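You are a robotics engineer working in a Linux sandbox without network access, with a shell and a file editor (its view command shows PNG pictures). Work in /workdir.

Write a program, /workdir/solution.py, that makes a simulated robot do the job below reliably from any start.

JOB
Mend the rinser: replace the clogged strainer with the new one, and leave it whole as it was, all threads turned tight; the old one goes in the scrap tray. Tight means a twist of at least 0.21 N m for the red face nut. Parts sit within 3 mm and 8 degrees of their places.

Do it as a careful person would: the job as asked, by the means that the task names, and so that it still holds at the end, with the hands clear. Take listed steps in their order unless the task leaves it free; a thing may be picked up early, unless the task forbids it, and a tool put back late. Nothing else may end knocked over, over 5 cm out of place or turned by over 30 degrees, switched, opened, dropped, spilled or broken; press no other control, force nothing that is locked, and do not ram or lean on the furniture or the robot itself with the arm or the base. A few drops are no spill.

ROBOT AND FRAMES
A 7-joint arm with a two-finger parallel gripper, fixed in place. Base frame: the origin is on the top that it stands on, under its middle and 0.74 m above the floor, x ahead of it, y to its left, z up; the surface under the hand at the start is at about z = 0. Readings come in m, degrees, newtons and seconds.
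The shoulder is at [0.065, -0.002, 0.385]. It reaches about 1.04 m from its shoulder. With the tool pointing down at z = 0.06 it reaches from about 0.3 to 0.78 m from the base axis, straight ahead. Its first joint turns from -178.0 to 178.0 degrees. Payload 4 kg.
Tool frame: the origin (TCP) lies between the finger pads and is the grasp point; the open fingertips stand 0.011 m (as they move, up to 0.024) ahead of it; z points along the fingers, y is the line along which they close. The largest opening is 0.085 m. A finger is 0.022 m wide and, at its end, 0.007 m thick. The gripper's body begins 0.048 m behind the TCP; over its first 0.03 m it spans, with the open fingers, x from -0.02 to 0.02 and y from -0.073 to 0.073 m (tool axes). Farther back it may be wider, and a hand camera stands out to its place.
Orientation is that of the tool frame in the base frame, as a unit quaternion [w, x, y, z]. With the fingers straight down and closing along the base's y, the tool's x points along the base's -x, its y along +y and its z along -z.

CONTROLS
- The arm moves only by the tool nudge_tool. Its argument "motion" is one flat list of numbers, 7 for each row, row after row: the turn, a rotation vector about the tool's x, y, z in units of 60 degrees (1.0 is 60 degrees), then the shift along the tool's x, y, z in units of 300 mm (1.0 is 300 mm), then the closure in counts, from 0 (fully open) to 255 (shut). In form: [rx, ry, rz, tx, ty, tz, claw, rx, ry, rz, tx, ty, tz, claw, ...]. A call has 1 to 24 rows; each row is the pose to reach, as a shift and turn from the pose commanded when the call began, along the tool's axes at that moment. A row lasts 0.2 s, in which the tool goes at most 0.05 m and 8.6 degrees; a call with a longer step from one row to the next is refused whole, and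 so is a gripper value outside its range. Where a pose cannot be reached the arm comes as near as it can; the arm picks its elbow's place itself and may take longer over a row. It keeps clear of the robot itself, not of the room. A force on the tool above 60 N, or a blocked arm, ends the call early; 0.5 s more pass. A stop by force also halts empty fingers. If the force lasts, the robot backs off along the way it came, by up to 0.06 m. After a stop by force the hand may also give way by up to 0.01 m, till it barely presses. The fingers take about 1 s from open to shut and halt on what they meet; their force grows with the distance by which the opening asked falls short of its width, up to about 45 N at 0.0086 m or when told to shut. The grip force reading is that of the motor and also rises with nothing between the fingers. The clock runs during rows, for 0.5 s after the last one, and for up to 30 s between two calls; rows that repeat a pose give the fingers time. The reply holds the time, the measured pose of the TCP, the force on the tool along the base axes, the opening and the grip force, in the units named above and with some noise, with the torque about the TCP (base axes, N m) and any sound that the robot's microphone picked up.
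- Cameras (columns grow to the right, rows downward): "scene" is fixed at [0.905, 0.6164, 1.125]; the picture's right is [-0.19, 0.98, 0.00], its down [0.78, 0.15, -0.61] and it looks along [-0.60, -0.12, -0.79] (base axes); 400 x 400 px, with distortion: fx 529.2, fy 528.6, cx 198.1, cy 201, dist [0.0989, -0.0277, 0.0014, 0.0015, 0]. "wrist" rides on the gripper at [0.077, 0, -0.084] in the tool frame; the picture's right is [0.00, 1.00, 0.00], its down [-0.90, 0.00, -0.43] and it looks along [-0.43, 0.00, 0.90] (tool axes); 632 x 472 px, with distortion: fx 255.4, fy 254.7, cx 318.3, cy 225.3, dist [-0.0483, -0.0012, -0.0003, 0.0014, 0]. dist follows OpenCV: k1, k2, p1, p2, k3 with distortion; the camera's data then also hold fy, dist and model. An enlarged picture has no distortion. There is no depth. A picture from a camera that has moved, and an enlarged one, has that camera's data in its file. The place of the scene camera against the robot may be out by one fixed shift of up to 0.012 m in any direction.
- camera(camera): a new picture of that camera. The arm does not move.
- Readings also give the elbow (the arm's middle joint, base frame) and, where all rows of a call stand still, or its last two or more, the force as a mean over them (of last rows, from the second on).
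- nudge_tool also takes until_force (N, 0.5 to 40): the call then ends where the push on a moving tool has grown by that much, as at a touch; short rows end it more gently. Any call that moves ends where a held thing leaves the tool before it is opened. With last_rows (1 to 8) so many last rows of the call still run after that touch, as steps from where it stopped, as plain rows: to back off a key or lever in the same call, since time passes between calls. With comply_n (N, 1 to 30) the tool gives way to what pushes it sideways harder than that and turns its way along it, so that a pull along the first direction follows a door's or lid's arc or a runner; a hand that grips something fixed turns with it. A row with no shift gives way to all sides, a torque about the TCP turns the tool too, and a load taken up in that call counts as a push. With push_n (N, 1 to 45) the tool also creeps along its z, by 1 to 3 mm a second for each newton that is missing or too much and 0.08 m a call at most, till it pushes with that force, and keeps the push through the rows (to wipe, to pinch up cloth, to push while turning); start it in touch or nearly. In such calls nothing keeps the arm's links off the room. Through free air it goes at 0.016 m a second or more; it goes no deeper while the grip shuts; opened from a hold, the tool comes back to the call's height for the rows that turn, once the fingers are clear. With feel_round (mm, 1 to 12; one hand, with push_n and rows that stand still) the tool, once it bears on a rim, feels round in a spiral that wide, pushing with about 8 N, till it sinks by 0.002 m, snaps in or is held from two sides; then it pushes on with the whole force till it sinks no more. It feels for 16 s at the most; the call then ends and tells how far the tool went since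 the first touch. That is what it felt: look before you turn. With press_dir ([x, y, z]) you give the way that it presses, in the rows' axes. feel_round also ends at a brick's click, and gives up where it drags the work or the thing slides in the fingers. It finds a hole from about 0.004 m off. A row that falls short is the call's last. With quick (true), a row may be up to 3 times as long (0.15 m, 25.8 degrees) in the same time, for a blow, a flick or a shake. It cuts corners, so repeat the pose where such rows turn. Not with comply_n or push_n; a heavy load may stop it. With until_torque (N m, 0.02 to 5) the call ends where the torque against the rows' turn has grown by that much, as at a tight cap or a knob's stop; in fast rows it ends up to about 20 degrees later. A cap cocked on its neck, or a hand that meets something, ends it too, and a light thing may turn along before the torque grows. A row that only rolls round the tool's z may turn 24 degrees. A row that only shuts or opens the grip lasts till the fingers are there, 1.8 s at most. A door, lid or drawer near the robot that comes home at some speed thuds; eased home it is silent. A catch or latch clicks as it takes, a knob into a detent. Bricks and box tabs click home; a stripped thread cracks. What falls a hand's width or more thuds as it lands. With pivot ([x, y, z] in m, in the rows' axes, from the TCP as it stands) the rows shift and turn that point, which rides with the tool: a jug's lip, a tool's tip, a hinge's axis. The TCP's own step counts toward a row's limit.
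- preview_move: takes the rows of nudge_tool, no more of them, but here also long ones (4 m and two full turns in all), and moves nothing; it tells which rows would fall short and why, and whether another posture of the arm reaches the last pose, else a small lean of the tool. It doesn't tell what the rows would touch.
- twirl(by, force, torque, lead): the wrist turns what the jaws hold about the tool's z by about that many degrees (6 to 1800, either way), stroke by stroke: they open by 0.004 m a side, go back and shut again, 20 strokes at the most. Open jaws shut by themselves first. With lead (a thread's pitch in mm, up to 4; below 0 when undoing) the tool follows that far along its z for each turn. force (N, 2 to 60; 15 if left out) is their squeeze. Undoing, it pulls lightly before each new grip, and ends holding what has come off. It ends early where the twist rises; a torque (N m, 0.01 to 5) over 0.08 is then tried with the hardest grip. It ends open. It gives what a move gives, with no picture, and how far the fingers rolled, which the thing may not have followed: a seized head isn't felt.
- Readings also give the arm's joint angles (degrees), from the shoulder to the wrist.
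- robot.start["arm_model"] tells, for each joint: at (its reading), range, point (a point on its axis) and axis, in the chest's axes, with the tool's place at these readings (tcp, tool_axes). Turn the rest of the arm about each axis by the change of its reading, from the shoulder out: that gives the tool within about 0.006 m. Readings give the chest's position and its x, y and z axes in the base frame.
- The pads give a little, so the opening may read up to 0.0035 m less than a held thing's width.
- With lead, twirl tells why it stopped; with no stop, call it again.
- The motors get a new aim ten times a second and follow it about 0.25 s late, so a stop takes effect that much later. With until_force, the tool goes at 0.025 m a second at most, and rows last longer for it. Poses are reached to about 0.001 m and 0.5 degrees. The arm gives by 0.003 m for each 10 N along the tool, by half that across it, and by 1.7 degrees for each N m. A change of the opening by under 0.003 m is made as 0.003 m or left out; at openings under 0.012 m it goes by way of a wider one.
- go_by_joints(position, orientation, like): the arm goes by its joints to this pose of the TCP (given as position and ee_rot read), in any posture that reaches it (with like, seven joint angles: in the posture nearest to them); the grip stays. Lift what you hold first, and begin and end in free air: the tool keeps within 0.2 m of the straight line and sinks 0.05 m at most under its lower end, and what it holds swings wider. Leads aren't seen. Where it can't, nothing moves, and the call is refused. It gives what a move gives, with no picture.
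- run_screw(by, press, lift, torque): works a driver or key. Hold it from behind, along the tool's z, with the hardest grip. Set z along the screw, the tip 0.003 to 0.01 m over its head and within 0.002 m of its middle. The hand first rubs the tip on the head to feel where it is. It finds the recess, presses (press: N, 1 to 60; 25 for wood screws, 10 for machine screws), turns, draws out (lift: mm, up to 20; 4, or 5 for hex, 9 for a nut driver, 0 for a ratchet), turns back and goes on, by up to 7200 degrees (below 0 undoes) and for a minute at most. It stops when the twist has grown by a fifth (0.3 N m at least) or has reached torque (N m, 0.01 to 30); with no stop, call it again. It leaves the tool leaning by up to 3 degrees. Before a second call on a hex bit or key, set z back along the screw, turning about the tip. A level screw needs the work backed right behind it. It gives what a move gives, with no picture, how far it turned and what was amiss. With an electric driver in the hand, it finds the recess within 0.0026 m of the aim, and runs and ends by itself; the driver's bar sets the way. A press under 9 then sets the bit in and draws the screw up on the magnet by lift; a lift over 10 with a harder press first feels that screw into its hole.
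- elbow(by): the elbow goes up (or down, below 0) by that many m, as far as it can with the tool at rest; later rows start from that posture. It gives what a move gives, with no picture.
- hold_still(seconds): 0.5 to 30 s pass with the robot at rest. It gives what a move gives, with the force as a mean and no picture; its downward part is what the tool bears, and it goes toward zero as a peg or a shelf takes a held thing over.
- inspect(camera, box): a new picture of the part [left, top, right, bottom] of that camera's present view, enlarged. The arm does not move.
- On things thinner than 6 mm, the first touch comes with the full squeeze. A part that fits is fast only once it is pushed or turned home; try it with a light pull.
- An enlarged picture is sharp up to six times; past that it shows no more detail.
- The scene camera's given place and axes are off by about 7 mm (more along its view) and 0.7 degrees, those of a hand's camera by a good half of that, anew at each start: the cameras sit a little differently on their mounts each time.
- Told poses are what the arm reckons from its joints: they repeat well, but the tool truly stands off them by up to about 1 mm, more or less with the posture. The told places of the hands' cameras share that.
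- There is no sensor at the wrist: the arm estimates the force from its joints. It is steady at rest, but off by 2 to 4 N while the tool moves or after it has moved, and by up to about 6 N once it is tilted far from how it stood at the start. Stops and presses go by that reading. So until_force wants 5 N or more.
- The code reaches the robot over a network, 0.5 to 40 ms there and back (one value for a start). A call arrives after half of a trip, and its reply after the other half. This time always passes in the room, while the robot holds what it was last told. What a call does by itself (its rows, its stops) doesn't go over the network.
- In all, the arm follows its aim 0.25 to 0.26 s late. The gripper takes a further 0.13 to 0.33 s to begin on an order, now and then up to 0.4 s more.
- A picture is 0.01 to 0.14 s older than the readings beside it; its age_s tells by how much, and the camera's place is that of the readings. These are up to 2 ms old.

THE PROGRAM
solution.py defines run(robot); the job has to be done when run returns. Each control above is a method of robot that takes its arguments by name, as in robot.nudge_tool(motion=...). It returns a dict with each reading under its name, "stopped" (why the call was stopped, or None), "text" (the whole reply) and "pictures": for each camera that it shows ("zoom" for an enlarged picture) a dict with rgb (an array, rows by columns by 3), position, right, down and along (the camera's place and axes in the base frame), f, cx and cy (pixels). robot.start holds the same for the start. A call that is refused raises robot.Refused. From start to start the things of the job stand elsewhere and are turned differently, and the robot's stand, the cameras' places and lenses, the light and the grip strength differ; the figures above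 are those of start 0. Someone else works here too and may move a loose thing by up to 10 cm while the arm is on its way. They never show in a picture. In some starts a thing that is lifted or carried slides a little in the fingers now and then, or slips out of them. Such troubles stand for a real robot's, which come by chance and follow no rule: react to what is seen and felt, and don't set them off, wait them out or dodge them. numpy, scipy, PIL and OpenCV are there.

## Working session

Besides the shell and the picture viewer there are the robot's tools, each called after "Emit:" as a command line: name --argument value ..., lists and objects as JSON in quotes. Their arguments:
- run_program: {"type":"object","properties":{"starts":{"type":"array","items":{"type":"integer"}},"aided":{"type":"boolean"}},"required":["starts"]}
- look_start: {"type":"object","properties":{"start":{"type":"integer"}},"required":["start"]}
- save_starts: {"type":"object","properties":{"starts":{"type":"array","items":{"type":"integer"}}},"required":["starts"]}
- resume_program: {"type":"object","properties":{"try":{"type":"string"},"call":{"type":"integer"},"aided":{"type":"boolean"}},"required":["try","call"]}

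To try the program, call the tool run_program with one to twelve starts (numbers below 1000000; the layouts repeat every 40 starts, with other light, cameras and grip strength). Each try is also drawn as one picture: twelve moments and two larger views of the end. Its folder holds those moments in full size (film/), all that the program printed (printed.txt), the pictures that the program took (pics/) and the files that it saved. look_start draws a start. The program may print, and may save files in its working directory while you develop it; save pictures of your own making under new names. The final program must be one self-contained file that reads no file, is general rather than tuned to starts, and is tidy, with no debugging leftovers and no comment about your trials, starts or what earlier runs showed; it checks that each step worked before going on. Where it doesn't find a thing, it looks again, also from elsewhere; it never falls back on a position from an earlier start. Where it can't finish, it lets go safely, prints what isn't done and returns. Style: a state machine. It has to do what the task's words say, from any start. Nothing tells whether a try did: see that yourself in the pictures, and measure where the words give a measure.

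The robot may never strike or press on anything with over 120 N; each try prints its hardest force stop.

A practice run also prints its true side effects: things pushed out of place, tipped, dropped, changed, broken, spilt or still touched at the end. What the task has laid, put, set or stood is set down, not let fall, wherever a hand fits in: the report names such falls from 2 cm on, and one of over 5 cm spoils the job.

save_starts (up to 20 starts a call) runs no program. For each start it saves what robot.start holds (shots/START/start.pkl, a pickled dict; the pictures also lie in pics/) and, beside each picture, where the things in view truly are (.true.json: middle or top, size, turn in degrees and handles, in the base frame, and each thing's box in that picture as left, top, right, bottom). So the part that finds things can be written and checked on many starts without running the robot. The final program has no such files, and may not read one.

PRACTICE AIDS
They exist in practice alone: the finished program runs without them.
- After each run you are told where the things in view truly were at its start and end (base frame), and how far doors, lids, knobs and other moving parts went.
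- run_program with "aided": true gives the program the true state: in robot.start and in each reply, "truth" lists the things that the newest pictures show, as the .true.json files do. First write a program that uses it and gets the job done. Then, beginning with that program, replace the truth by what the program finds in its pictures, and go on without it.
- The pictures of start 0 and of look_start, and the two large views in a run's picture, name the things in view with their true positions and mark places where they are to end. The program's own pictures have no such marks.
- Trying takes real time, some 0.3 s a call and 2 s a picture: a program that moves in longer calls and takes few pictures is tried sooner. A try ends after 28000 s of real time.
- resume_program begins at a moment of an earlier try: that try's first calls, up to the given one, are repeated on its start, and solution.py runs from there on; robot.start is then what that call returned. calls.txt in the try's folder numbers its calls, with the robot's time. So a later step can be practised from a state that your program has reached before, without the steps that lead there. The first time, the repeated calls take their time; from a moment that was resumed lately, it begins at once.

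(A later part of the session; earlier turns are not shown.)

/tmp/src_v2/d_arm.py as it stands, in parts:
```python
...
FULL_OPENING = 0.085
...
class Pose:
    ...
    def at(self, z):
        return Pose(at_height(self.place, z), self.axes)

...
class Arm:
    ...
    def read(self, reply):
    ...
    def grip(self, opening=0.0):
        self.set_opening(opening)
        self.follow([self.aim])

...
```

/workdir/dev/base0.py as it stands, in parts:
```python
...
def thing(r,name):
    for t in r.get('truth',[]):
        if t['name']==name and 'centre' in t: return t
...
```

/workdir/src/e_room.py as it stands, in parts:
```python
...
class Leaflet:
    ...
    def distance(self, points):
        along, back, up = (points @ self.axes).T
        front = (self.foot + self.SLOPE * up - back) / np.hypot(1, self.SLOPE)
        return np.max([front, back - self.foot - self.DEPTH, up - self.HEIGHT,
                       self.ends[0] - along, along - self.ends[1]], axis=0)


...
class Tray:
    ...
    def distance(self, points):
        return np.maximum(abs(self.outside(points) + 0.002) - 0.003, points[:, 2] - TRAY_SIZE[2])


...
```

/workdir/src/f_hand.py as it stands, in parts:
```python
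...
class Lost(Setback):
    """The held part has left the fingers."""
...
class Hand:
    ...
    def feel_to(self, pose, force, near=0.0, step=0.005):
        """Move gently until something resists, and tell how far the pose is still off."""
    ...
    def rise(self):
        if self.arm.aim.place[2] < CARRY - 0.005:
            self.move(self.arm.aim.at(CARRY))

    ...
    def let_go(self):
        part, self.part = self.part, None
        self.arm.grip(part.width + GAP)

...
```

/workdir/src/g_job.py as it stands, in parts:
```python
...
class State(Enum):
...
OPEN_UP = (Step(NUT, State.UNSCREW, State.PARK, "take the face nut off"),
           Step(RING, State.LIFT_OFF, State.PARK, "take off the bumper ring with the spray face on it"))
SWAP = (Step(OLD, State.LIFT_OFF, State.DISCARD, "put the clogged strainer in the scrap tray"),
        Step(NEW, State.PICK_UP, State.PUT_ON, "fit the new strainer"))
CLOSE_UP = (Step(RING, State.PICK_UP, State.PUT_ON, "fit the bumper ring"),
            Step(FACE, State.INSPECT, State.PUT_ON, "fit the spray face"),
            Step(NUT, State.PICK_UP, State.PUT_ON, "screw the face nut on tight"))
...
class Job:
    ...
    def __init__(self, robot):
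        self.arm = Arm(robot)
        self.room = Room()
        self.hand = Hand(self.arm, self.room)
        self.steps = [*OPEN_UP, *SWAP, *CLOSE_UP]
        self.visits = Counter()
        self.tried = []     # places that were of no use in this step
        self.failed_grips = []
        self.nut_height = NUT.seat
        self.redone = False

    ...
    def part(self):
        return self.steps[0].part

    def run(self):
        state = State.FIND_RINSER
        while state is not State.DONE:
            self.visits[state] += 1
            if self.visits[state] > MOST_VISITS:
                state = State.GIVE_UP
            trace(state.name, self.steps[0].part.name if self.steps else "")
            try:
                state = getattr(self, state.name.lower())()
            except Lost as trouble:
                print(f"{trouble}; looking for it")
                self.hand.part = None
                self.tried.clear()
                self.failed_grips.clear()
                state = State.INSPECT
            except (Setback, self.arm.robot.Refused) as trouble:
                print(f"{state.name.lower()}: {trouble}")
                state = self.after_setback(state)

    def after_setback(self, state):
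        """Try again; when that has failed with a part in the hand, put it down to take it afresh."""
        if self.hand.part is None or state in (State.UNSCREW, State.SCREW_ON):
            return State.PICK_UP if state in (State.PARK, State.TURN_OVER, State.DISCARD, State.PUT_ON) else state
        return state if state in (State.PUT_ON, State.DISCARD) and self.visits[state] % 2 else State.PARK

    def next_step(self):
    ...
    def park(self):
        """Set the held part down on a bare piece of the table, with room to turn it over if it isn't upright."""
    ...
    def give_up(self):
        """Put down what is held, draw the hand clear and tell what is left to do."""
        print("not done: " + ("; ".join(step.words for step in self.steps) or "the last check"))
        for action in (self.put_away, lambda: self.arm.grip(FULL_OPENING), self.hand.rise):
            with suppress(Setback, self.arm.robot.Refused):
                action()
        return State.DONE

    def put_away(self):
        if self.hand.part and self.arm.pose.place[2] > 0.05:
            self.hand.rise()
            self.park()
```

```bash
cd /workdir && cat src/d_arm.py src/e_room.py
```

```text
# ---------------------------------------------------------------- the arm

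SHOULDER = np.array([0.06, 0.0, 0.385])   # on the axis of the first joint
WRIST_BACK = 0.31                         # from the TCP to the wrist's middle
UPPER_ARM, FOREARM = 0.4208, 0.3143
REACH = (0.29, 0.718)                     # usable distances from the shoulder to the wrist
FINGERS_DOWN = np.diag([1.0, -1.0, -1.0])
FULL_OPENING = 0.085
MOST_ROWS = 24


def azimuth(place):
    return np.degrees(np.arctan2(place[1] - SHOULDER[1], place[0] - SHOULDER[0]))


def radius(place):
    return np.hypot(place[0] - SHOULDER[0], place[1] - SHOULDER[1])


def wrapped(angle):
    return (angle + 180) % 360 - 180


def tips_ahead(opening):
    """How far the fingertips stand ahead of the TCP: the fingers swing on parallel links."""
    return np.sqrt(0.0575 ** 2 - (opening / 2 - 0.0055) ** 2) - 0.033


@dataclass(frozen=True, eq=False)
class Pose:
    """A pose of the tool; its axes are the columns x, y, z."""
    place: np.ndarray
    axes: np.ndarray

    @staticmethod
    def of(place, spin, lean=(0.0, 0.0, 0.0)):
        """Fingers down, the camera turned by spin from the outward side, then leaned by a rotation vector."""
        return Pose(np.array(place, float), turn(lean) @ turn((azimuth(place) + spin) * UP) @ FINGERS_DOWN)

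    @property
    def lean(self):
        axis = np.cross(-UP, self.axes[:, 2])
        sine = np.linalg.norm(axis)
        return axis * np.degrees(np.arctan2(sine, -self.axes[2, 2])) / max(sine, 1e-9)

    @property
    def spin(self):
        x = turn(-self.lean) @ self.axes[:, 0]
        return wrapped(np.degrees(np.arctan2(x[1], x[0])) - azimuth(self.place))

    def shifted(self, shift):
        return Pose(self.place + shift, self.axes)

    def at(self, z):
        return Pose(at_height(self.place, z), self.axes)

    def above(self, height):
        return self.shifted(height * UP)

    def to_base(self, points):
        return self.place + points @ self.axes.T

    def to_tool(self, points):
        return (points - self.place) @ self.axes

    def in_reach(self):
        """Whether the arm gets there with its elbow up and its wrist bent downward, short of its stop."""
        fingers = self.axes[:, 2]
        to_wrist = self.place - WRIST_BACK * fingers - SHOULDER
        span, hinge = np.linalg.norm(to_wrist), unit(np.cross(UP, to_wrist))
        if not REACH[0] <= span <= REACH[1]:
            return False
        dip = np.degrees(np.arccos((FOREARM ** 2 + span ** 2 - UPPER_ARM ** 2) / (2 * FOREARM * span)))
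        forearm = turn(dip * hinge) @ to_wrist / span
        return fingers @ np.cross(hinge, forearm) > 0.08 and fingers @ forearm > -0.42


def sweep(start, end, step=0.035, angle=8.0, start_spin=None):
    """Poses from start to end that go round the arm's axis and never twist the wrist past its stop."""
    def polar(pose, spin):
        return np.array([radius(pose.place), azimuth(pose.place), pose.place[2], spin, *pose.lean])

    first, last = polar(start, start.spin if start_spin is None else start_spin), polar(end, end.spin)
    change = last - first
    length = np.linalg.norm([change[0], np.radians(change[1]) * max(first[0], last[0]), change[2]])
    turning = abs(change[1] + change[3]) + np.linalg.norm(change[4:])
    count = int(np.ceil(max(length / step, turning / angle, 1e-6)))
    poses = []
    for share in np.arange(1, count + 1) / count:
        r, towards, z, spin, *lean = first + share * change
        poses.append(Pose.of(at_height(SHOULDER + r * heading(towards), z), spin, lean))
    return poses


class Arm:
    """The robot's arm, hand and cameras. It keeps both the commanded pose (aim) and the measured one."""

    def __init__(self, robot):
        self.robot = robot
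        self.read(robot.start)
        self.aim = self.pose
        self.claw = 0.0
        self.first_views = {name: View(picture) for name, picture in robot.start["pictures"].items()}
        self.errors = {name: np.zeros(6) for name in self.first_views}
        wrist = self.first_views["wrist"]
        self.mount = Pose(self.pose.to_tool(wrist.position), self.pose.axes.T @ wrist.axes)

    def read(self, reply):
        w, x, y, z = reply["ee_rot"]
        self.pose = Pose(np.array(reply["position"], float), Rotation.from_quat([x, y, z, w]).as_matrix())
        self.force = np.array(reply["wrist_force"], float)
        self.twist = -np.dot(reply["ft_torque"], self.pose.axes[:, 2])
        self.opening = reply["opening"]
        self.joints = reply["joint angles"]
        self.stopped = reply["stopped"]

    @property
    def spin(self):
        """The commanded spin, unwrapped to the side on which the last joint stands."""
        return self.joints[6] + wrapped(self.aim.spin - self.joints[6])

    def rows(self, poses):
        motion, before = [], np.zeros(3)
        for pose in poses:
            vector = Rotation.from_matrix(self.aim.axes.T @ pose.axes).as_rotvec(degrees=True)
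            if np.linalg.norm(vector - before) > 180:
                vector = vector - 360 * unit(vector)
            before = vector
            motion += [*(vector / 60), *(self.aim.to_tool(pose.place) / 0.3), self.claw]
        return [float(value) for value in motion]

    def can_follow(self, poses):
        picks = np.unique(np.linspace(0, len(poses) - 1, MOST_ROWS).round().astype(int))
        try:
            reply = self.robot.preview_move(motion=self.rows([poses[i] for i in picks]))
        except self.robot.Refused:
            return False
        return "fall short" not in reply["text"]

    def follow(self, poses, rest=0, **options):
        """Run through the poses and rest some rows at the last. False if the arm was stopped or fell short."""
        poses = list(poses) + [poses[-1]] * rest
        for first in range(0, len(poses), MOST_ROWS):
            batch = poses[first:first + MOST_ROWS]
            reply = self.robot.nudge_tool(motion=self.rows(batch), **options)
            self.read(reply)
            if self.stopped or "out of reach" in reply["text"]:
                self.aim = self.pose
                return False
            self.aim = self.pose if "push_n" in options else batch[-1]
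        return True

    def move(self, pose, step=0.035, rest=0, **options):
        return self.follow(sweep(self.aim, pose, step, start_spin=self.spin), rest, **options)

    def roll(self, angle, advance=0.0, rate=15.0, pivot=None, **options):
        """Turn about the upright through the TCP or a pivot (above 0 does a thread up) and advance downward."""
        pivot = self.aim.place if pivot is None else pivot
        count = max(int(np.ceil(abs(angle) / rate)), 1)
        turns = [(share, turn(-share * angle * UP)) for share in np.arange(1, count + 1) / count]
        return self.follow([Pose(pivot + by @ (self.aim.place - pivot) - share * advance * UP, by @ self.aim.axes)
                            for share, by in turns], **options)

    def take_up_slack(self, point=np.zeros(3)):
        """Let the next move make up for how far a point of the tool is off its aim, less what is chance friction."""
        off = self.pose.to_base(point) - self.aim.to_base(point)
        self.aim = self.aim.shifted(off - np.clip(0.6 * off, -0.0005, 0.0005))

    def by_joints(self, pose, swivel=0.0):
        x, y, z, w = Rotation.from_matrix(pose.axes).as_quat()
        like = [azimuth(pose.place) + swivel / 2, 45, swivel, 70, -swivel, 65, pose.spin]
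        try:
            reply = self.robot.go_by_joints(position=pose.place.tolist(), orientation=[w, x, y, z], like=like)
        except self.robot.Refused:
            return False
        self.read(reply)
        self.aim = self.pose if self.stopped else pose
        return not self.stopped

    def raise_elbow(self):
        self.read(self.robot.elbow(by=0.3))
        self.aim = self.pose

    def set_opening(self, opening):
        """Choose the opening that the coming rows ask for."""
        self.claw = float(np.clip(255 * (1 - opening / FULL_OPENING), 0, 255))

    def grip(self, opening=0.0):
        self.set_opening(opening)
        self.follow([self.aim])

    def wait(self, seconds=0.5):
        self.read(self.robot.hold_still(seconds=seconds))

    def camera(self, name, pose=None):
        """Where a camera is, or would be with the tool at a pose."""
        camera = self.first_views[name]
        if name == "wrist":
            pose = pose or self.pose
            camera = camera.placed(pose.to_base(self.mount.place), pose.axes @ self.mount.axes)
        return camera.corrected(self.errors[name])

    def look(self, name="wrist"):
        picture = self.robot.camera(camera=name)["pictures"][name]
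        return View(picture, self.first_views[name].cast).corrected(self.errors[name])

    def zoom(self, place, extent, name="wrist"):
        """An enlarged picture that shows all within extent of a place."""
        camera = self.camera(name)
        corners = camera.pixels(place + extent * np.vstack([camera.axes.T[:2], -camera.axes.T[:2]]))
        share = np.clip((np.ptp(corners, axis=0) / camera.size).max(), 1 / 6, 1.0)
        half = share * camera.size / 2
        middle = np.clip((corners.min(axis=0) + corners.max(axis=0)) / 2, half, camera.size - half)
        box = np.round(np.r_[middle - half, middle + half]).astype(int).tolist()
        picture = self.robot.inspect(camera=name, box=box)["pictures"]["zoom"]
        return View(picture, self.first_views[name].cast).corrected(self.errors[name])


# ---------------------------------------------------------------- the room

def feature_cloud(views):
    """Points in space, from the features that two of the views have in common."""
    sift, found, cloud = cv2.SIFT_create(contrastThreshold=0.02), [], [np.zeros((0, 3))]
    for view in views:
        keys, looks = sift.detectAndCompute(view.grey.astype(np.uint8), None)
        if len(keys) > 2:
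            found.append((view.position, view.rays([key.pt for key in keys]), looks))
    for (here, rays, looks), (there, other_rays, other_looks) in combinations(found, 2):
        pairs = np.array([(best.queryIdx, best.trainIdx)
                          for best, second in cv2.BFMatcher().knnMatch(looks, other_looks, k=2)
                          if best.distance < 0.75 * second.distance], int).reshape(-1, 2)
        a, b = rays[pairs[:, 0]], other_rays[pairs[:, 1]]
        across = np.cross(a, b)
        parallax = np.linalg.norm(across, axis=1, keepdims=True) + 1e-9
        on_a = here + a * (np.cross(there - here, b) * across).sum(axis=1, keepdims=True) / parallax ** 2
        on_b = there + b * (np.cross(there - here, a) * across).sum(axis=1, keepdims=True) / parallax ** 2
        cloud.append(on_a[(parallax[:, 0] > 0.07) & (np.linalg.norm(on_a - on_b, axis=1) < 0.002)])
    return np.vstack(cloud)


@dataclass(frozen=True, eq=False)
class Leaflet:
    """The leaning board with the instructions, as a wedge. Its axes are along, backward and up."""
    axes: np.ndarray
    foot: float
    ends: tuple
    WIDTH, DEPTH, HEIGHT, SLOPE = 0.42, 0.195, 0.268, 0.563

    @classmethod
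    def find(cls, views, rinser):
        cloud = feature_cloud(views)
        away = np.linalg.norm(cloud[:, :2] - rinser[:2], axis=1)
        cloud = cloud[(cloud[:, 2] > 0.012) & (cloud[:, 2] < cls.HEIGHT) & (away > 0.09) & (away < 0.5)]
        best = (60, None, None)
        for angle in np.arange(0, 360, 0.5):
            feet = cloud @ (heading(angle + 90) - cls.SLOPE * UP)
            counts, edges = np.histogram(feet, 1000, (-1.5, 1.5))
            counts = counts[1:] + counts[:-1]
            if counts.max() > best[0]:
                best = (counts.max(), angle, edges[np.argmax(counts) + 1])
        _, angle, foot = best
        if angle is None:
            return None
        along, back, up = (cloud @ turn(angle * UP)).T
        first, last = np.percentile(along[abs(back - cls.SLOPE * up - foot) < 0.004], [0.2, 99.8])
        unseen = max(cls.WIDTH - (last - first), 0.01)
        return cls(turn(angle * UP), foot, (first - unseen, last + unseen))

    def distance(self, points):
        along, back, up = (points @ self.axes).T
        front = (self.foot + self.SLOPE * up - back) / np.hypot(1, self.SLOPE)
        return np.max([front, back - self.foot - self.DEPTH, up - self.HEIGHT,
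                       self.ends[0] - along, along - self.ends[1]], axis=0)


def hand_points(opening):
    """Points on the outside of the fingers, the gripper, its camera and the wrist, in the tool frame."""
    def slab(xs, half_width, z):
        return [(x, y, z) for x in xs for y in np.linspace(-half_width, half_width, 7)]

    half = opening / 2
    fingers = [(x, side * (half + thickness), z) for x in (-0.011, 0.011) for side in (-1, 1)
               for thickness, z in ((0.008, tips_ahead(opening)), (0.010, 0.0), (0.015, -0.02), (0.028, -0.035))]
    knuckles = [point for z in (-0.048, -0.07, -0.09, -0.11) for point in slab((-0.02, 0.02), 0.073, z)]
    camera = [point for z in (-0.065, -0.095, -0.125) for point in slab((0.05, 0.075, 0.1), 0.024, z)]
    module = slab((-0.06, -0.09), 0.045, -0.18)
    wrist = circles(np.zeros(3), UP, [(0.04, -0.085), (0.042, -0.11)] + [(0.047, -z) for z in (0.14, 0.2, 0.3)], 12)
    return np.vstack([fingers, knuckles, camera, module, wrist])


def is_bare(view, place, extent):
    """Whether the view shows nothing but plain table within extent of a place."""
    rim = circles(at_height(place, 0), UP, ((extent, 0.0),))
    return view.shows(view.pixels(rim), 3).all() and view.busy[view.stencil(rim)].mean() < 0.004


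@dataclass(frozen=True, eq=False)
class Tray:
    """The scrap tray. Its axes are along, across and up."""
    place: np.ndarray
    axes: np.ndarray

    @classmethod
    def spot(cls, view):
        """What looks like the tray in a view."""
        for blob in view.blobs("yellow", 150):
            points = view.on_level(cv2.convexHull(blob.astype(np.float32)), TRAY_SIZE[2] * 0.7)
            middle, sides, angle = cv2.minAreaRect((points[:, :2] * 1000).astype(np.float32))
            if np.linalg.norm(np.sort(sides)[::-1] / 1000 - TRAY_SIZE[:2]) < 0.02:
                yield cls(at_height(np.array(middle) / 1000, 0), turn((angle + 90 * (sides[0] < sides[1])) * UP))

    def outside(self, points):
        """How far points lie outside its rim, as seen from above."""
        return (abs((points - self.place) @ self.axes)[..., :2] - TRAY_SIZE[:2] / 2).max(axis=-1)

    def distance(self, points):
        return np.maximum(abs(self.outside(points) + 0.002) - 0.003, points[:, 2] - TRAY_SIZE[2])


class Room:
    """What stands on the table, as far as it is known."""
    PLATE, BODY, HEAD, TOP, TIP = (0.075, 0.01), (0.05, 0.085), (0.03, 0.127), (0.015, 0.154), (0.005, 0.147)

    def __init__(self):
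        self.rinser = None
        self.leaflet = None
        self.tray = None
        self.loose = {}     # part: its last sighting
        self.views = []

    def from_stem(self, points):
        return np.linalg.norm(points[..., :2] - self.rinser[:2], axis=-1)

    def gaps(self, points, leave_out=()):
        """The least distance of the points from each thing. The rinser and the parts count as upright cylinders."""
        posts = [(self.rinser, *size) for size in (self.PLATE, self.BODY, self.HEAD, self.TOP, self.TIP)
                 if size not in leave_out]
        posts += [(part.floor(seen), part.width / 2, part.floor(seen)[2] + max(2 * part.depth(seen.axis), 0.032))
                  for part, seen in self.loose.items() if part not in leave_out]
        gaps = [np.maximum(np.linalg.norm(points[:, :2] - place[:2], axis=1) - size, points[:, 2] - top)
                for place, size, top in posts]
        return np.min(gaps + [thing.distance(points) for thing in (self.leaflet, self.tray) if thing], axis=1)

    def hides(self, view, place):
        """Whether the leaflet or the rinser is in the way, so that what seems to lie at a place is a part of them."""
        sight = np.linspace(place + 0.007 * UP, view.position, 200)
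        on_rinser = (self.from_stem(sight) < 0.022) & (sight[:, 2] < 0.15)
        return on_rinser.any() or (self.leaflet is not None and self.leaflet.distance(sight).min() < 0)
```

```bash
cd /workdir && cat src/f_hand.py dev/spy.py dev/run_dev.py dev/faults2.py; cat tools/sum.py; cat tools/tr.sh
```

```text
# ---------------------------------------------------------------- the hand's skills

CARRY = 0.2         # height of the TCP at which a held part passes over the rinser
PAD = 0.022         # width of a finger
GAP = 0.014         # by how much the fingers open to let a part go
SPINS = range(-135, 136, 15)
LEANS = (0, 10, -10, 20, -20, 28, -28, -35, 40, 55)
QUARTER_TURN = np.linspace(55, -35, 13)     # leans; the camera leaves no room for more than 35 on its side


class Setback(Exception):
    """A step didn't work out."""


class Lost(Setback):
    """The held part has left the fingers."""


def tool_axes(place, spin, lean):
    """The tool's axes when it leans about the line along which the fingers close; above 0 lifts the camera."""
    axes = Pose.of(place, spin).axes
    return turn(lean * axes[:, 1]) @ axes


def grip_pose(part, seen, spin, lean=0.0):
    """The pose that takes a part across its width, with the fingertips clear of what it lies on."""
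    floor = part.floor(seen)
    axes = tool_axes(floor, spin, lean)
    if seen.on_its_side:
        tips = part.middle(seen) + 0.005 * axes[:, 2]
    else:
        uphill = axes[:, 0] * np.sign(lean)
        inset = PAD / 2 * (1 - abs(lean) / 75)
        lowest = part.tips if seen.tilt < 90 else 0.002
        tips = floor + (lowest + inset * uphill[2]) * UP + (PAD / 2 - inset) * uphill
    return Pose(tips - tips_ahead(part.width) * axes[:, 2], axes)


def spins_for(seen):
    """The spins at which the fingers meet a part's round side squarely."""
    if np.hypot(*seen.axis[:2]) < 0.35:
        return SPINS
    along = np.degrees(np.arctan2(seen.axis[1], seen.axis[0])) - azimuth(seen.place)
    return [wrapped(along + half) for half in (0, 180) if abs(wrapped(along + half)) < 165]


class Hand:
    """Moves through the room, takes parts and sets them down."""

    def __init__(self, arm, room):
        self.arm, self.room = arm, room
        self.part = None    # what it holds
        self.hold = None    # and how, as a sighting in the tool frame
        self.spin = 0.0     # how the tool stood when it last took or left a part
        self.lean = 0.0

    def in_base(self, hold):
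        return Sighting(self.arm.pose.to_base(hold.place), self.arm.pose.axes @ hold.axis)

    def in_tool(self, seen):
        return Sighting(self.arm.pose.to_tool(seen.place), seen.axis @ self.arm.pose.axes, seen.quality)

    def pose_for(self, floor, spin, lean=None):
        """The pose in which the held part lies on a floor point."""
        axes = tool_axes(floor, spin, self.lean if lean is None else lean)
        return Pose(self.part.lying(floor, axes @ self.hold.axis).place - axes @ self.hold.place, axes)

    def check_grip(self):
        if self.part and ("left" in (self.arm.stopped or "") or self.arm.opening < 0.35 * self.part.width):
            raise Lost(f"the {self.part.name} slipped out")

    def follow(self, poses, **options):
        done = self.arm.follow(poses, **options)
        self.check_grip()
        if not done:
            raise Setback(f"the arm didn't get through: {self.arm.stopped or 'out of reach'}")

    def move(self, pose, step=0.035, **options):
        self.follow(sweep(self.arm.aim, pose, step, start_spin=self.arm.spin), **options)

    def feel_to(self, pose, force, near=0.0, step=0.005):
        """Move gently until something resists, and tell how far the pose is still off."""
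        for _ in range(6):
            before = self.arm.pose.place
            done = self.arm.move(pose, step, until_force=force)
            self.check_grip()
            left = np.linalg.norm(self.arm.pose.place - pose.place)
            if done or left < near or np.linalg.norm(self.arm.pose.place - before) < 0.002:
                return 0.0 if done else left
        return left

    def rise(self):
        if self.arm.aim.place[2] < CARRY - 0.005:
            self.move(self.arm.aim.at(CARRY))

    def route(self, goal):
        """A way to a pose at carrying height or above that keeps clear of the leaflet."""
        arm = self.arm
        points = hand_points(arm.opening)
        for height in (CARRY, 0.25, 0.3):
            stops = [arm.aim] + [pose.at(max(pose.place[2], height)) for pose in (arm.aim, goal)] + [goal]
            spins = (arm.spin, arm.spin, None)
            legs = [sweep(a, b, start_spin=spin) for a, b, spin in zip(stops, stops[1:], spins)]
            if min(self.room.gaps(pose.to_base(points)).min() for pose in legs[1]) > 0.012:
                break
        return legs[0] + legs[1] + legs[2]

    def best_first(self, options, opening, leave_out=(), least=-1.0):
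        """Sort options (name: poses) that are in reach by the room round the hand, its lean and its turn."""
        points, costs = hand_points(opening), {}
        for name, poses in options.items():
            first = poses[0]
            if all(pose.in_reach() for pose in poses + [first.at(CARRY)]):
                way = [first.above(height) for height in np.arange(0.015, CARRY - first.place[2], 0.015)] + poses
                gaps = self.room.gaps(np.vstack([pose.to_base(points) for pose in way]), leave_out)
                crowding = np.maximum(np.array([[0.04], [0.015], [0.003]]) - gaps, 0).sum(axis=1) @ [0.05, 1, 4]
                turning = abs(first.spin - self.arm.spin) + abs(first.spin)
                if gaps.min() > least:
                    costs[name] = crowding + 0.0004 * np.linalg.norm(first.lean) + 0.00001 * turning
        return {name: options[name] for name in sorted(costs, key=costs.get)}

    def approach(self, options):
        """Go to above the first of the options (name: poses) that the arm can run through; return its name."""
        arm = self.arm
        plans = [(name, poses[0].at(max(poses[0].place[2], CARRY)), poses) for name, poses in options.items()][:16]
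        for unwind in (abs(arm.joints[2]) > 60, True):
            if unwind:
                self.rise()
                arm.raise_elbow()
            for name, hover, poses in plans:
                way = self.route(hover)
                if arm.can_follow(way + sweep(hover, poses[0]) + poses[1:]):
                    self.follow(way, rest=1)
                    arm.take_up_slack()
                    return name
        for (name, hover, poses), swivel in product(plans[:3], (0, -40, 40)):
            done = arm.by_joints(hover.at(max(hover.place[2], 0.28)), swivel)
            self.check_grip()
            if done and arm.can_follow(sweep(arm.aim, poses[0]) + poses[1:]):
                self.move(hover, rest=1)
                return name
        raise Setback("no way there for the arm")

    def go_over(self, pose):
        self.approach({"there": [pose]})

    def zoom(self, part, guess, reach=0.008):
        return self.arm.zoom(part.middle(guess), 0.65 * part.width + reach)

    def open_for(self, part):
        self.part = None
        self.arm.set_opening(part.width + 0.018)

    def close_on(self, part, seen, lean=0.0):
        """Shut the fingers and check that the part is between them."""
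        self.arm.grip()
        if not (0.65 if part is RING else 0.85) * part.width < self.arm.opening < part.width + 0.003:
            self.arm.grip(part.width + 0.018)
            raise Setback(f"the fingers didn't meet the {part.name}")
        hold = self.in_tool(seen)
        self.part, self.hold, self.lean = part, Sighting(hold.place * [1, 0, 1], unit(hold.axis * [1, 0, 1])), lean
        self.room.loose.pop(part, None)

    def check_hold(self):
        """See whether the part has slid in the fingers. The soft ring is told by the face that rides on it."""
        held = self.in_base(self.hold)
        view = self.zoom(self.part, held)
        mark, ride, play = (FACE, RIDE * held.axis, 0.002) if self.part is RING else (self.part, 0.0, 0.0007)
        for drop in (0, 0.007):
            seen = measure([view], mark, Sighting(held.place + ride - drop * UP, held.axis),
                           np.array([0.002, play, 0.004]), axes=self.arm.pose.axes)
            trace("hold", self.in_tool(Sighting(seen.place - ride, held.axis, seen.quality)))
            if seen.quality > 0.55:
                self.hold = self.in_tool(Sighting(seen.place - ride, held.axis))
                break
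        self.arm.wait()
        self.check_grip()

    def covers(self, view, place, extent):
        """Whether the held part or the fingers may hide some of the table within extent of a place."""
        rim = view.pixels(circles(place, UP, ((extent, 0.0),)))
        return rim[:, 1].max() > view.pixels(self.part.silhouette(self.in_base(self.hold)))[:, 1].min() - 5

    def let_go(self):
        part, self.part = self.part, None
        self.arm.grip(part.width + GAP)

    def lower(self, floor, spin, lean=None):
        """Lower the held part by feel until it lies on the floor point, and let go of it."""
        part = self.part
        if self.feel_to(self.pose_for(floor - 0.006 * UP, spin, lean), 5, near=0.009, step=0.002) > 0.016:
            raise Setback(f"something is in the way of the {part.name}")
        self.let_go()
        self.spin, self.lean = spin, self.lean if lean is None else lean
        held = self.in_base(self.hold)
        axis = -UP if held.tilt > 165 else unit(at_height(held.axis, 0)) if abs(held.tilt - 90) < 15 else UP
        self.room.loose[part] = part.lying(at_height(part.middle(held), floor[2]), axis)

    def set_down(self, floor, spin, lean=None):
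        self.move(self.pose_for(floor + 0.04 * UP, spin, lean))
        self.arm.take_up_slack()
        self.check_hold()
        self.move(self.pose_for(floor + 0.022 * UP, spin, lean))
        self.lower(floor, spin, lean)

    def quarter_turn(self, part):
        """Tip the part that lies between the open fingers a quarter turn toward upright."""
        seen, spin = self.room.loose[part], self.spin
        floor = part.floor(seen)
        leans = QUARTER_TURN if seen.axis @ tool_axes(floor, spin, 0)[:, 0] < 0.5 else QUARTER_TURN[::-1]
        swing = np.linspace(self.lean, leans[0], int(abs(self.lean - leans[0]) / 7.5) + 2)
        self.follow([grip_pose(part, seen, spin, step).above(0.004) for step in swing])
        self.feel_to(grip_pose(part, seen, spin, leans[0]), 10, near=0.001)
        self.close_on(part, seen, leans[0])
        self.follow([self.pose_for(floor + 0.012 * UP, spin, step) for step in (leans[0], *leans)])
        self.lower(floor, spin, leans[-1])


# ---- development wrapper: logs every call
KNOWN=('clock','position','ee_rot','wrist_force','ft_torque','opening','grasp_force','joint angles','elbow','chest position','chest axes',"joints allow a turn about the tool's z of",'truth','mean force')
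np.set_printoptions(precision=4,suppress=True,linewidth=200)
def log(*a):
    with open('log.txt','a') as f: _print(*a,file=f)
import builtins; _print=builtins.print
class Spy:
    def __init__(s,robot): s._r=robot; s.start=robot.start; s.Refused=robot.Refused; s.n=0; s.pics=0; s.truth=robot.start.get('truth')
    def __getattr__(s,name):
        f=getattr(s._r,name)
        def call(**kw):
            s.n+=1
            try: r=f(**kw)
            except s.Refused as e:
                log(f'#{s.n} {name} REFUSED {e}'); raise
            if r.get('truth'): s.truth=r['truth']
            o={k:v for k,v in kw.items() if k not in('motion','position','orientation','like')}
            if name in('camera','inspect'):
                s.pics+=1
                t=' '.join(f"{t['name'].split()[-2][:3]}{t['centre']}/{t['tilt']}".replace(' ','') for t in r.get('truth') or [] if 'centre' in t and t['name'].split()[0] in('red','blue','white','new','clogged'))
                log(f'#{s.n} pic{s.pics} {name} {kw["camera"]} {t}')
            elif name=='preview_move': log(f'#{s.n} preview',r['text'][:140])
            else:
                w,x,y,z=r['ee_rot']; P=Pose(np.array(r['position']),Rotation.from_quat([x,y,z,w]).as_matrix()); j=r['joint angles']
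                snd=[l[:150] for l in r['text'].split('\n') if l.split(':')[0] not in KNOWN and not l.startswith('stop')]
                log(f"#{s.n} {name[:5]}{len(kw.get('motion',[]))//7 or ''} {o or ''} t={r['clock']} {P.place} sp={P.spin:.0f} ln={np.round(P.lean[:2],1)} F={r['wrist_force']} Tz={r['ft_torque'][2]} op={r['opening']} gf={r['grasp_force']:.0f} j3={j[2]:.0f} j7={j[6]:.0f} {('STOP '+r['stopped'][8:90]) if r['stopped'] else ''} {snd or ''}")
            return r
        return call
def true_of(spy,name):
    for t in spy.truth or []:
        if t['name']==name and 'centre' in t: return t


def _f(x):
    if isinstance(x,Sighting): return f'<{(x.place*1e3).round(1)} {np.degrees(x.axis[:2]).round(1)}{"v" if x.axis[2]<0 else ""} q{x.quality:.2f}>'
    return str(x).replace('\n',' ').replace('array','').replace('np.float64','')[:330]
def trace(*a): log('   >',*[_f(x) for x in a])
def print(*a): log('   !',*a); _print(*a)
def run(robot):
    Job(Spy(robot)).run()

# ---- fault injection: low drops, drops over the stem, wrong beliefs (as if things were moved)
import random
SALT='b'; NDROPS=1; MOVES=True
DROPS=[('face','PARK',0),('face','PUT_ON',0),('new','PUT_ON',0),('bumper','PUT_ON',1),('bumper','PUT_ON',0),('bumper','PUT_ON',0)]
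_trace=trace
def run(robot):
    global trace
    f=Spy(robot); job=Job(f); h=job.hand
    rng=random.Random(str(np.round(np.asarray(f.start['pictures']['scene']['rgb']).mean(),3))+SALT)
    todo=rng.sample(DROPS,NDROPS); log('   ! planned drops',todo); job.calls=0
    def shift(): return heading(rng.uniform(0,360))*rng.uniform(.03,.1)
    def trace(*a):
        _trace(*a)
        if a[0] in State.__members__:
            job.state=State[a[0]]; job.calls=0
            if MOVES and job.visits[job.state]==1 and rng.random()<.3:
                if a[0]=='PICK_UP' and job.part in job.room.loose and job.room.loose[job.part].place[2]<.05:
                    s=job.room.loose[job.part]; d=shift(); job.room.loose[job.part]=Sighting(s.place+d,s.axis); log('   ! MOVED',(d[:2]*1e3).round())
                if a[0]=='DISCARD' and job.room.tray:
                    d=shift(); job.room.tray=Tray(job.room.tray.place+d,job.room.tray.axes); log('   ! MOVED',(d[:2]*1e3).round())
    check=h.check_hold
    def check_hold():
        key=(h.part.name.split()[0],job.state.name,job.calls); job.calls+=1
        if key in todo:
            todo.remove(key); arm=job.arm; p=arm.aim; log('   ! DROP',key)
            if key[1]=='PARK':
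                q=Pose(p.place+.03*UP,turn(rng.choice((40,55))*p.axes[:,1])@p.axes); arm.move(q); arm.grip(FULL_OPENING); arm.wait(1); arm.move(p.above(.05)); arm.grip()
            else:
                arm.move(p.shifted(heading(rng.uniform(0,360))*rng.uniform(0,.004)+(.018 if key[0]=='bumper' else .003)*UP)); arm.grip(FULL_OPENING); arm.wait(1); arm.move(arm.aim.above(.02)); arm.grip()
        check()
    h.check_hold=check_hold
    job.run()
#!/usr/bin/env python3
# sum.py RUNPREFIX [full] : states and messages per run, compact
import sys,glob,re
AB=dict(FIND_RINSER='',SURVEY='',UNSCREW='uns',LIFT_OFF='lift',PARK='park',TURN_OVER='turn',DISCARD='disc',SEARCH='SRCH',EXAMINE='exam',PICK_UP='pick',PUT_ON='put',INSPECT='insp',SCREW_ON='screw',CHECK='check',GIVE_UP='GIVEUP')
for d in sorted(glob.glob(f'/workdir/runs/{sys.argv[1]}*')):
    out=[];part=''
    try: L=open(d+'/log.txt').read().split('\n')
    except OSError: continue
    for l in L:
        m=re.match(r'   > ([A-Z_]+) (.*)',l)
        if m:
            p=m.group(2).split(' ')[0] if m.group(2)!='face nut' else 'nut'
            if p!=part: out.append(f'|{p.upper()}:'); part=p
            out.append(AB[m.group(1)])
        elif l.startswith('   !') and 'planned' not in l: out.append('['+l[5:60].replace("'",'')+']')
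        elif 'feel_round' in l: out.append('~')
    print(d.split('/')[-1],' '.join(x for x in out if x)[:1100])
#!/bin/bash
# tr.sh RUN [from-pattern] : traces on one line
sed -n "/${2:-FIND_RINSER}/,\$p" /workdir/runs/$1/log.txt | grep '   [>!]\|feel_round' | sed -E "s/ +/ /g; s/\[ /[/g; s/^ > //; s/.press_dir.*t=/ t=/; s/\{.push_n[^t]*//; s/^aim.*//; s/^survey.*//" | grep . | cut -c1-100 | uniq | awk '{printf "%s; ", $0} END{print ""}' | cut -c1-${3:-2500}
```

```bash
cd /workdir && python3 tools/sum.py 032 | cut -c1-700; tools/tr.sh 032_start3 DROP 1800
```

```text
032_start1 |NUT: uns park turn |BUMPER: lift park turn |CLOGGED: lift disc [MOVED [ 31. -11.]] disc |NEW: pick [MOVED [46. 36.]] SRCH exam pick put [DROP (new, PUT_ON, 0)] [the new strainer slipped out; looking for it] insp SRCH exam pick put insp |BUMPER: pick put insp |SPRAY: insp |NUT: pick put screw |: check [the rinser is mended]
032_start11 |NUT: uns park turn |BUMPER: lift park turn |CLOGGED: lift disc |NEW: pick [MOVED [25. 25.]] SRCH exam pick put insp |BUMPER: pick put insp |SPRAY: insp |NUT: pick put [DROP (face, PUT_ON, 0)] [the face nut slipped out; looking for it] insp SRCH insp SRCH [the face nut isnt to be seen] GIVEUP [not done: screw the face nut on tight]
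032_start12 |NUT: uns park turn |BUMPER: lift park turn |CLOGGED: lift disc [MOVED [48.  4.]] disc |NEW: pick [MOVED [45. -6.]] SRCH exam pick put [the new strainer slipped out; looking for it] insp SRCH [the new strainer isnt to be seen] GIVEUP [not done: fit the new strainer; fit the bumper ring; fi]
032_start3 |NUT: uns park turn |BUMPER: lift park turn |CLOGGED: lift disc [MOVED [-68.  19.]] disc |NEW: pick put insp |BUMPER: pick [MOVED [-4. 42.]] SRCH exam pick put [DROP (bumper, PUT_ON, 1)] [the bumper ring slipped out; looking for it] insp |SPRAY: insp SRCH exam pick [MOVED [-70. -13.]] [pick_up: no way there for the arm] pick [pick_up: no way there for the arm] pick [pick_up: no way there for the arm] pick [pick_up: no way there for the arm] pick [pick_up: no way there for the arm] pick [pick_up: no way there for the arm] pick [pick_up: no way there for the arm] pick [pick_up: no way there for the arm] pick [pick_up: no way there for the arm] pick [pick_up: no way there for the arm
032_start34 |NUT: uns park turn |BUMPER: lift park turn |CLOGGED: lift disc [MOVED [41.  5.]] disc |NEW: pick put insp |BUMPER: pick put [DROP (bumper, PUT_ON, 1)] [the bumper ring slipped out; looking for it] insp |SPRAY: insp |NUT: pick put screw |: check [the rinser is mended]
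032_start38 |NUT: uns park turn |BUMPER: lift park turn |CLOGGED: lift disc |NEW: pick [MOVED [-24. -52.]] SRCH exam pick SRCH exam pick park turn pick put insp |BUMPER: pick [MOVED [-81.  37.]] SRCH exam pick park turn pick put insp |SPRAY: insp |NUT: pick put [DROP (face, PUT_ON, 0)] [the face nut slipped out; looking for it] insp SRCH exam pick park turn pick put screw |: check [the rinser is mended]
032_start4 |NUT: uns park turn |BUMPER: lift park turn |CLOGGED: lift disc |NEW: pick put insp |BUMPER: pick put [DROP (bumper, PUT_ON, 1)] [the bumper ring slipped out; looking for it] insp |SPRAY: insp SRCH exam pick [MOVED [ -8. -31.]] SRCH exam pick put insp |NUT: pick put screw |: check [the rinser is mended]
032_start5 |NUT: uns park [DROP (face, PARK, 0)] [the face nut slipped out; looking for it] insp SRCH exam pick park turn |BUMPER: lift park turn |CLOGGED: lift disc [MOVED [-46.   7.]] disc |NEW: pick [MOVED [48. 77.]] SRCH exam pick put insp |BUMPER: pick put insp |SPRAY: insp |NUT: pick put screw |: check [the rinser is mended]
032_start7 |NUT: uns park turn |BUMPER: lift park turn |CLOGGED: lift disc [MOVED [-53.  45.]] disc |NEW: pick [MOVED [51. 82.]] SRCH exam pick put insp |BUMPER: pick put [DROP (bumper, PUT_ON, 0)] [the bumper ring slipped out; looking for it] insp SRCH exam pick park turn turn turn pick put insp |SPRAY: insp SRCH exam pick put insp |NUT: pick put screw |: check [the rinser is mended]
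032_start8 |NUT: uns park [DROP (face, PARK, 0)] [the face nut slipped out; looking for it] insp SRCH exam pick park turn |BUMPER: lift park turn |CLOGGED: lift disc |NEW: pick [MOVED [40. -3.]] SRCH exam pick park turn pick put insp |BUMPER: pick put insp |SPRAY: insp |NUT: pick [MOVED [31. 27.]] SRCH exam pick put screw |: check [the rinser is mended]
 ! DROP ('bumper', 'PUT_ON', 1); hold <[3.8 0.6 26.4] [-0.6 0. ]v q0.06>; hold <[2.1 0.2 29.1] [-0.6 0. ]v q0.06>;  ! the bumper ring slipped out; looking for it; INSPECT bumper ring; seat bumper ring <[0.4 -0.9 -0.6] [0. -0.] q0.87>; INSPECT spray face; seat spray face <[0. 0. 0.] [0. 0.] q0.00>; on head <[253.5 665. 130. ] [0. 0.] q0.00>; SEARCH spray face; EXAMINE spray face; examined <[206.9 686.2 6.9] [-9. 11.9] q0.61> 2; PICK_UP spray face;  ! MOVED [-70. -13.];  ! pick_up: no way there for the arm; PICK_UP spray face;  ! pick_up: no way there for the arm; PICK_UP spray face;  ! pick_up: no way there for the arm; PICK_UP spray face;  ! pick_up: no way there for the arm; PICK_UP spray face;  ! pick_up: no way there for the arm; PICK_UP spray face;  ! pick_up: no way there for the arm; PICK_UP spray face;  ! pick_up: no way there for the arm; PICK_UP spray face;  ! pick_up: no way there for the arm; PICK_UP spray face;  ! pick_up: no way there for the arm; PICK_UP spray face;  ! pick_up: no way there for the arm; PICK_UP spray face;  ! pick_up: no way there for the arm; PICK_UP spray face;  ! pick_up: no way there for the arm; PICK_UP spray face;  ! pick_up: no way there for the arm; PICK_UP spray face;  ! pick_up: no way there for the arm; GIVE_UP spray face;  ! not done: fit the spray face; screw the face nut on tight; 
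```

```bash
cd /workdir && cp -r src /tmp/src_v3 && python3 - <<'EOF'
import re
def sub(path, old, new):
    s=open(path).read(); assert s.count(old)==1, (path, old, s.count(old)); open(path,'w').write(s.replace(old,new))
g='src/g_job.py'
sub(g,'''        """Try again; when that has failed with a part in the hand, put it down to take it afresh."""
        if self.hand.part is None or state in (State.UNSCREW, State.SCREW_ON):
            return State.PICK_UP if state in (State.PARK, State.TURN_OVER, State.DISCARD, State.PUT_ON) else state
        return state if state in (State.PUT_ON, State.DISCARD) and self.visits[state] % 2 else State.PARK
''','''        """Try once more. After that, put a held part down to take it afresh, or look anew for a loose one."""
        once_more = self.visits[state] % 2
        if self.hand.part and state not in (State.UNSCREW, State.SCREW_ON):
            return state if once_more and state in (State.PUT_ON, State.DISCARD) else State.PARK
        if state is State.PICK_UP and not once_more:
            return State.INSPECT
        return State.PICK_UP if state in (State.PARK, State.TURN_OVER, State.DISCARD, State.PUT_ON) else state
''')
sub(g,'''                self.hand.part = None
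                self.tried.clear()
''','''                self.tried.clear()
''')
sub(g,'''        for action in (self.put_away, lambda: self.arm.grip(FULL_OPENING), self.hand.rise):
            with suppress(Setback, self.arm.robot.Refused):
                action()
        return State.DONE

    def put_away(self):
        if self.hand.part and self.arm.pose.place[2] > 0.05:
            self.hand.rise()
            self.park()
''','''        for action in (self.lift, self.park, self.hand.leave_here):
            if self.hand.part:
                with suppress(*self.troubles):
                    action()
        with suppress(*self.troubles):
            self.hand.rise()
        return State.DONE
''')
sub(g,'''            except (Setback, self.arm.robot.Refused) as trouble:''','''            except self.troubles as trouble:''')
sub(g,'''        self.steps = [*OPEN_UP, *SWAP, *CLOSE_UP]
''','''        self.troubles = (Setback, robot.Refused, ValueError, cv2.error)     # the last two come from useless pictures
        self.steps = [*OPEN_UP, *SWAP, *CLOSE_UP]
''')
f='src/f_hand.py'
sub(f,'''            raise Lost(f"the {self.part.name} slipped out")
''','''            part, self.part = self.part, None
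            raise Lost(f"the {part.name} slipped out")
''')
sub(f,'''    def lower(self, floor, spin, lean=None):''','''    def leave_here(self):
        """Lower the held part onto whatever is under it, and let go of it."""
        self.feel_to(self.arm.aim.at(0), 6)
        self.let_go()

    def lower(self, floor, spin, lean=None):''')
e='src/e_room.py'
sub(e,'''                 if size not in leave_out]
''','''                 if size not in leave_out and self.rinser is not None]
''')
sub(e,'''        return np.min(gaps + [thing.distance(points) for thing in (self.leaflet, self.tray) if thing], axis=1)
''','''        gaps += [thing.distance(points) for thing in (self.leaflet, self.tray) if thing]
        return np.array([gap.min() for gap in gaps] or [np.inf])
''')
EOF
sed -i "s/^SALT='b'/SALT='c'/" dev/faults2.py && ./build.sh dev/faults2.py
```

```text
(no output)
```

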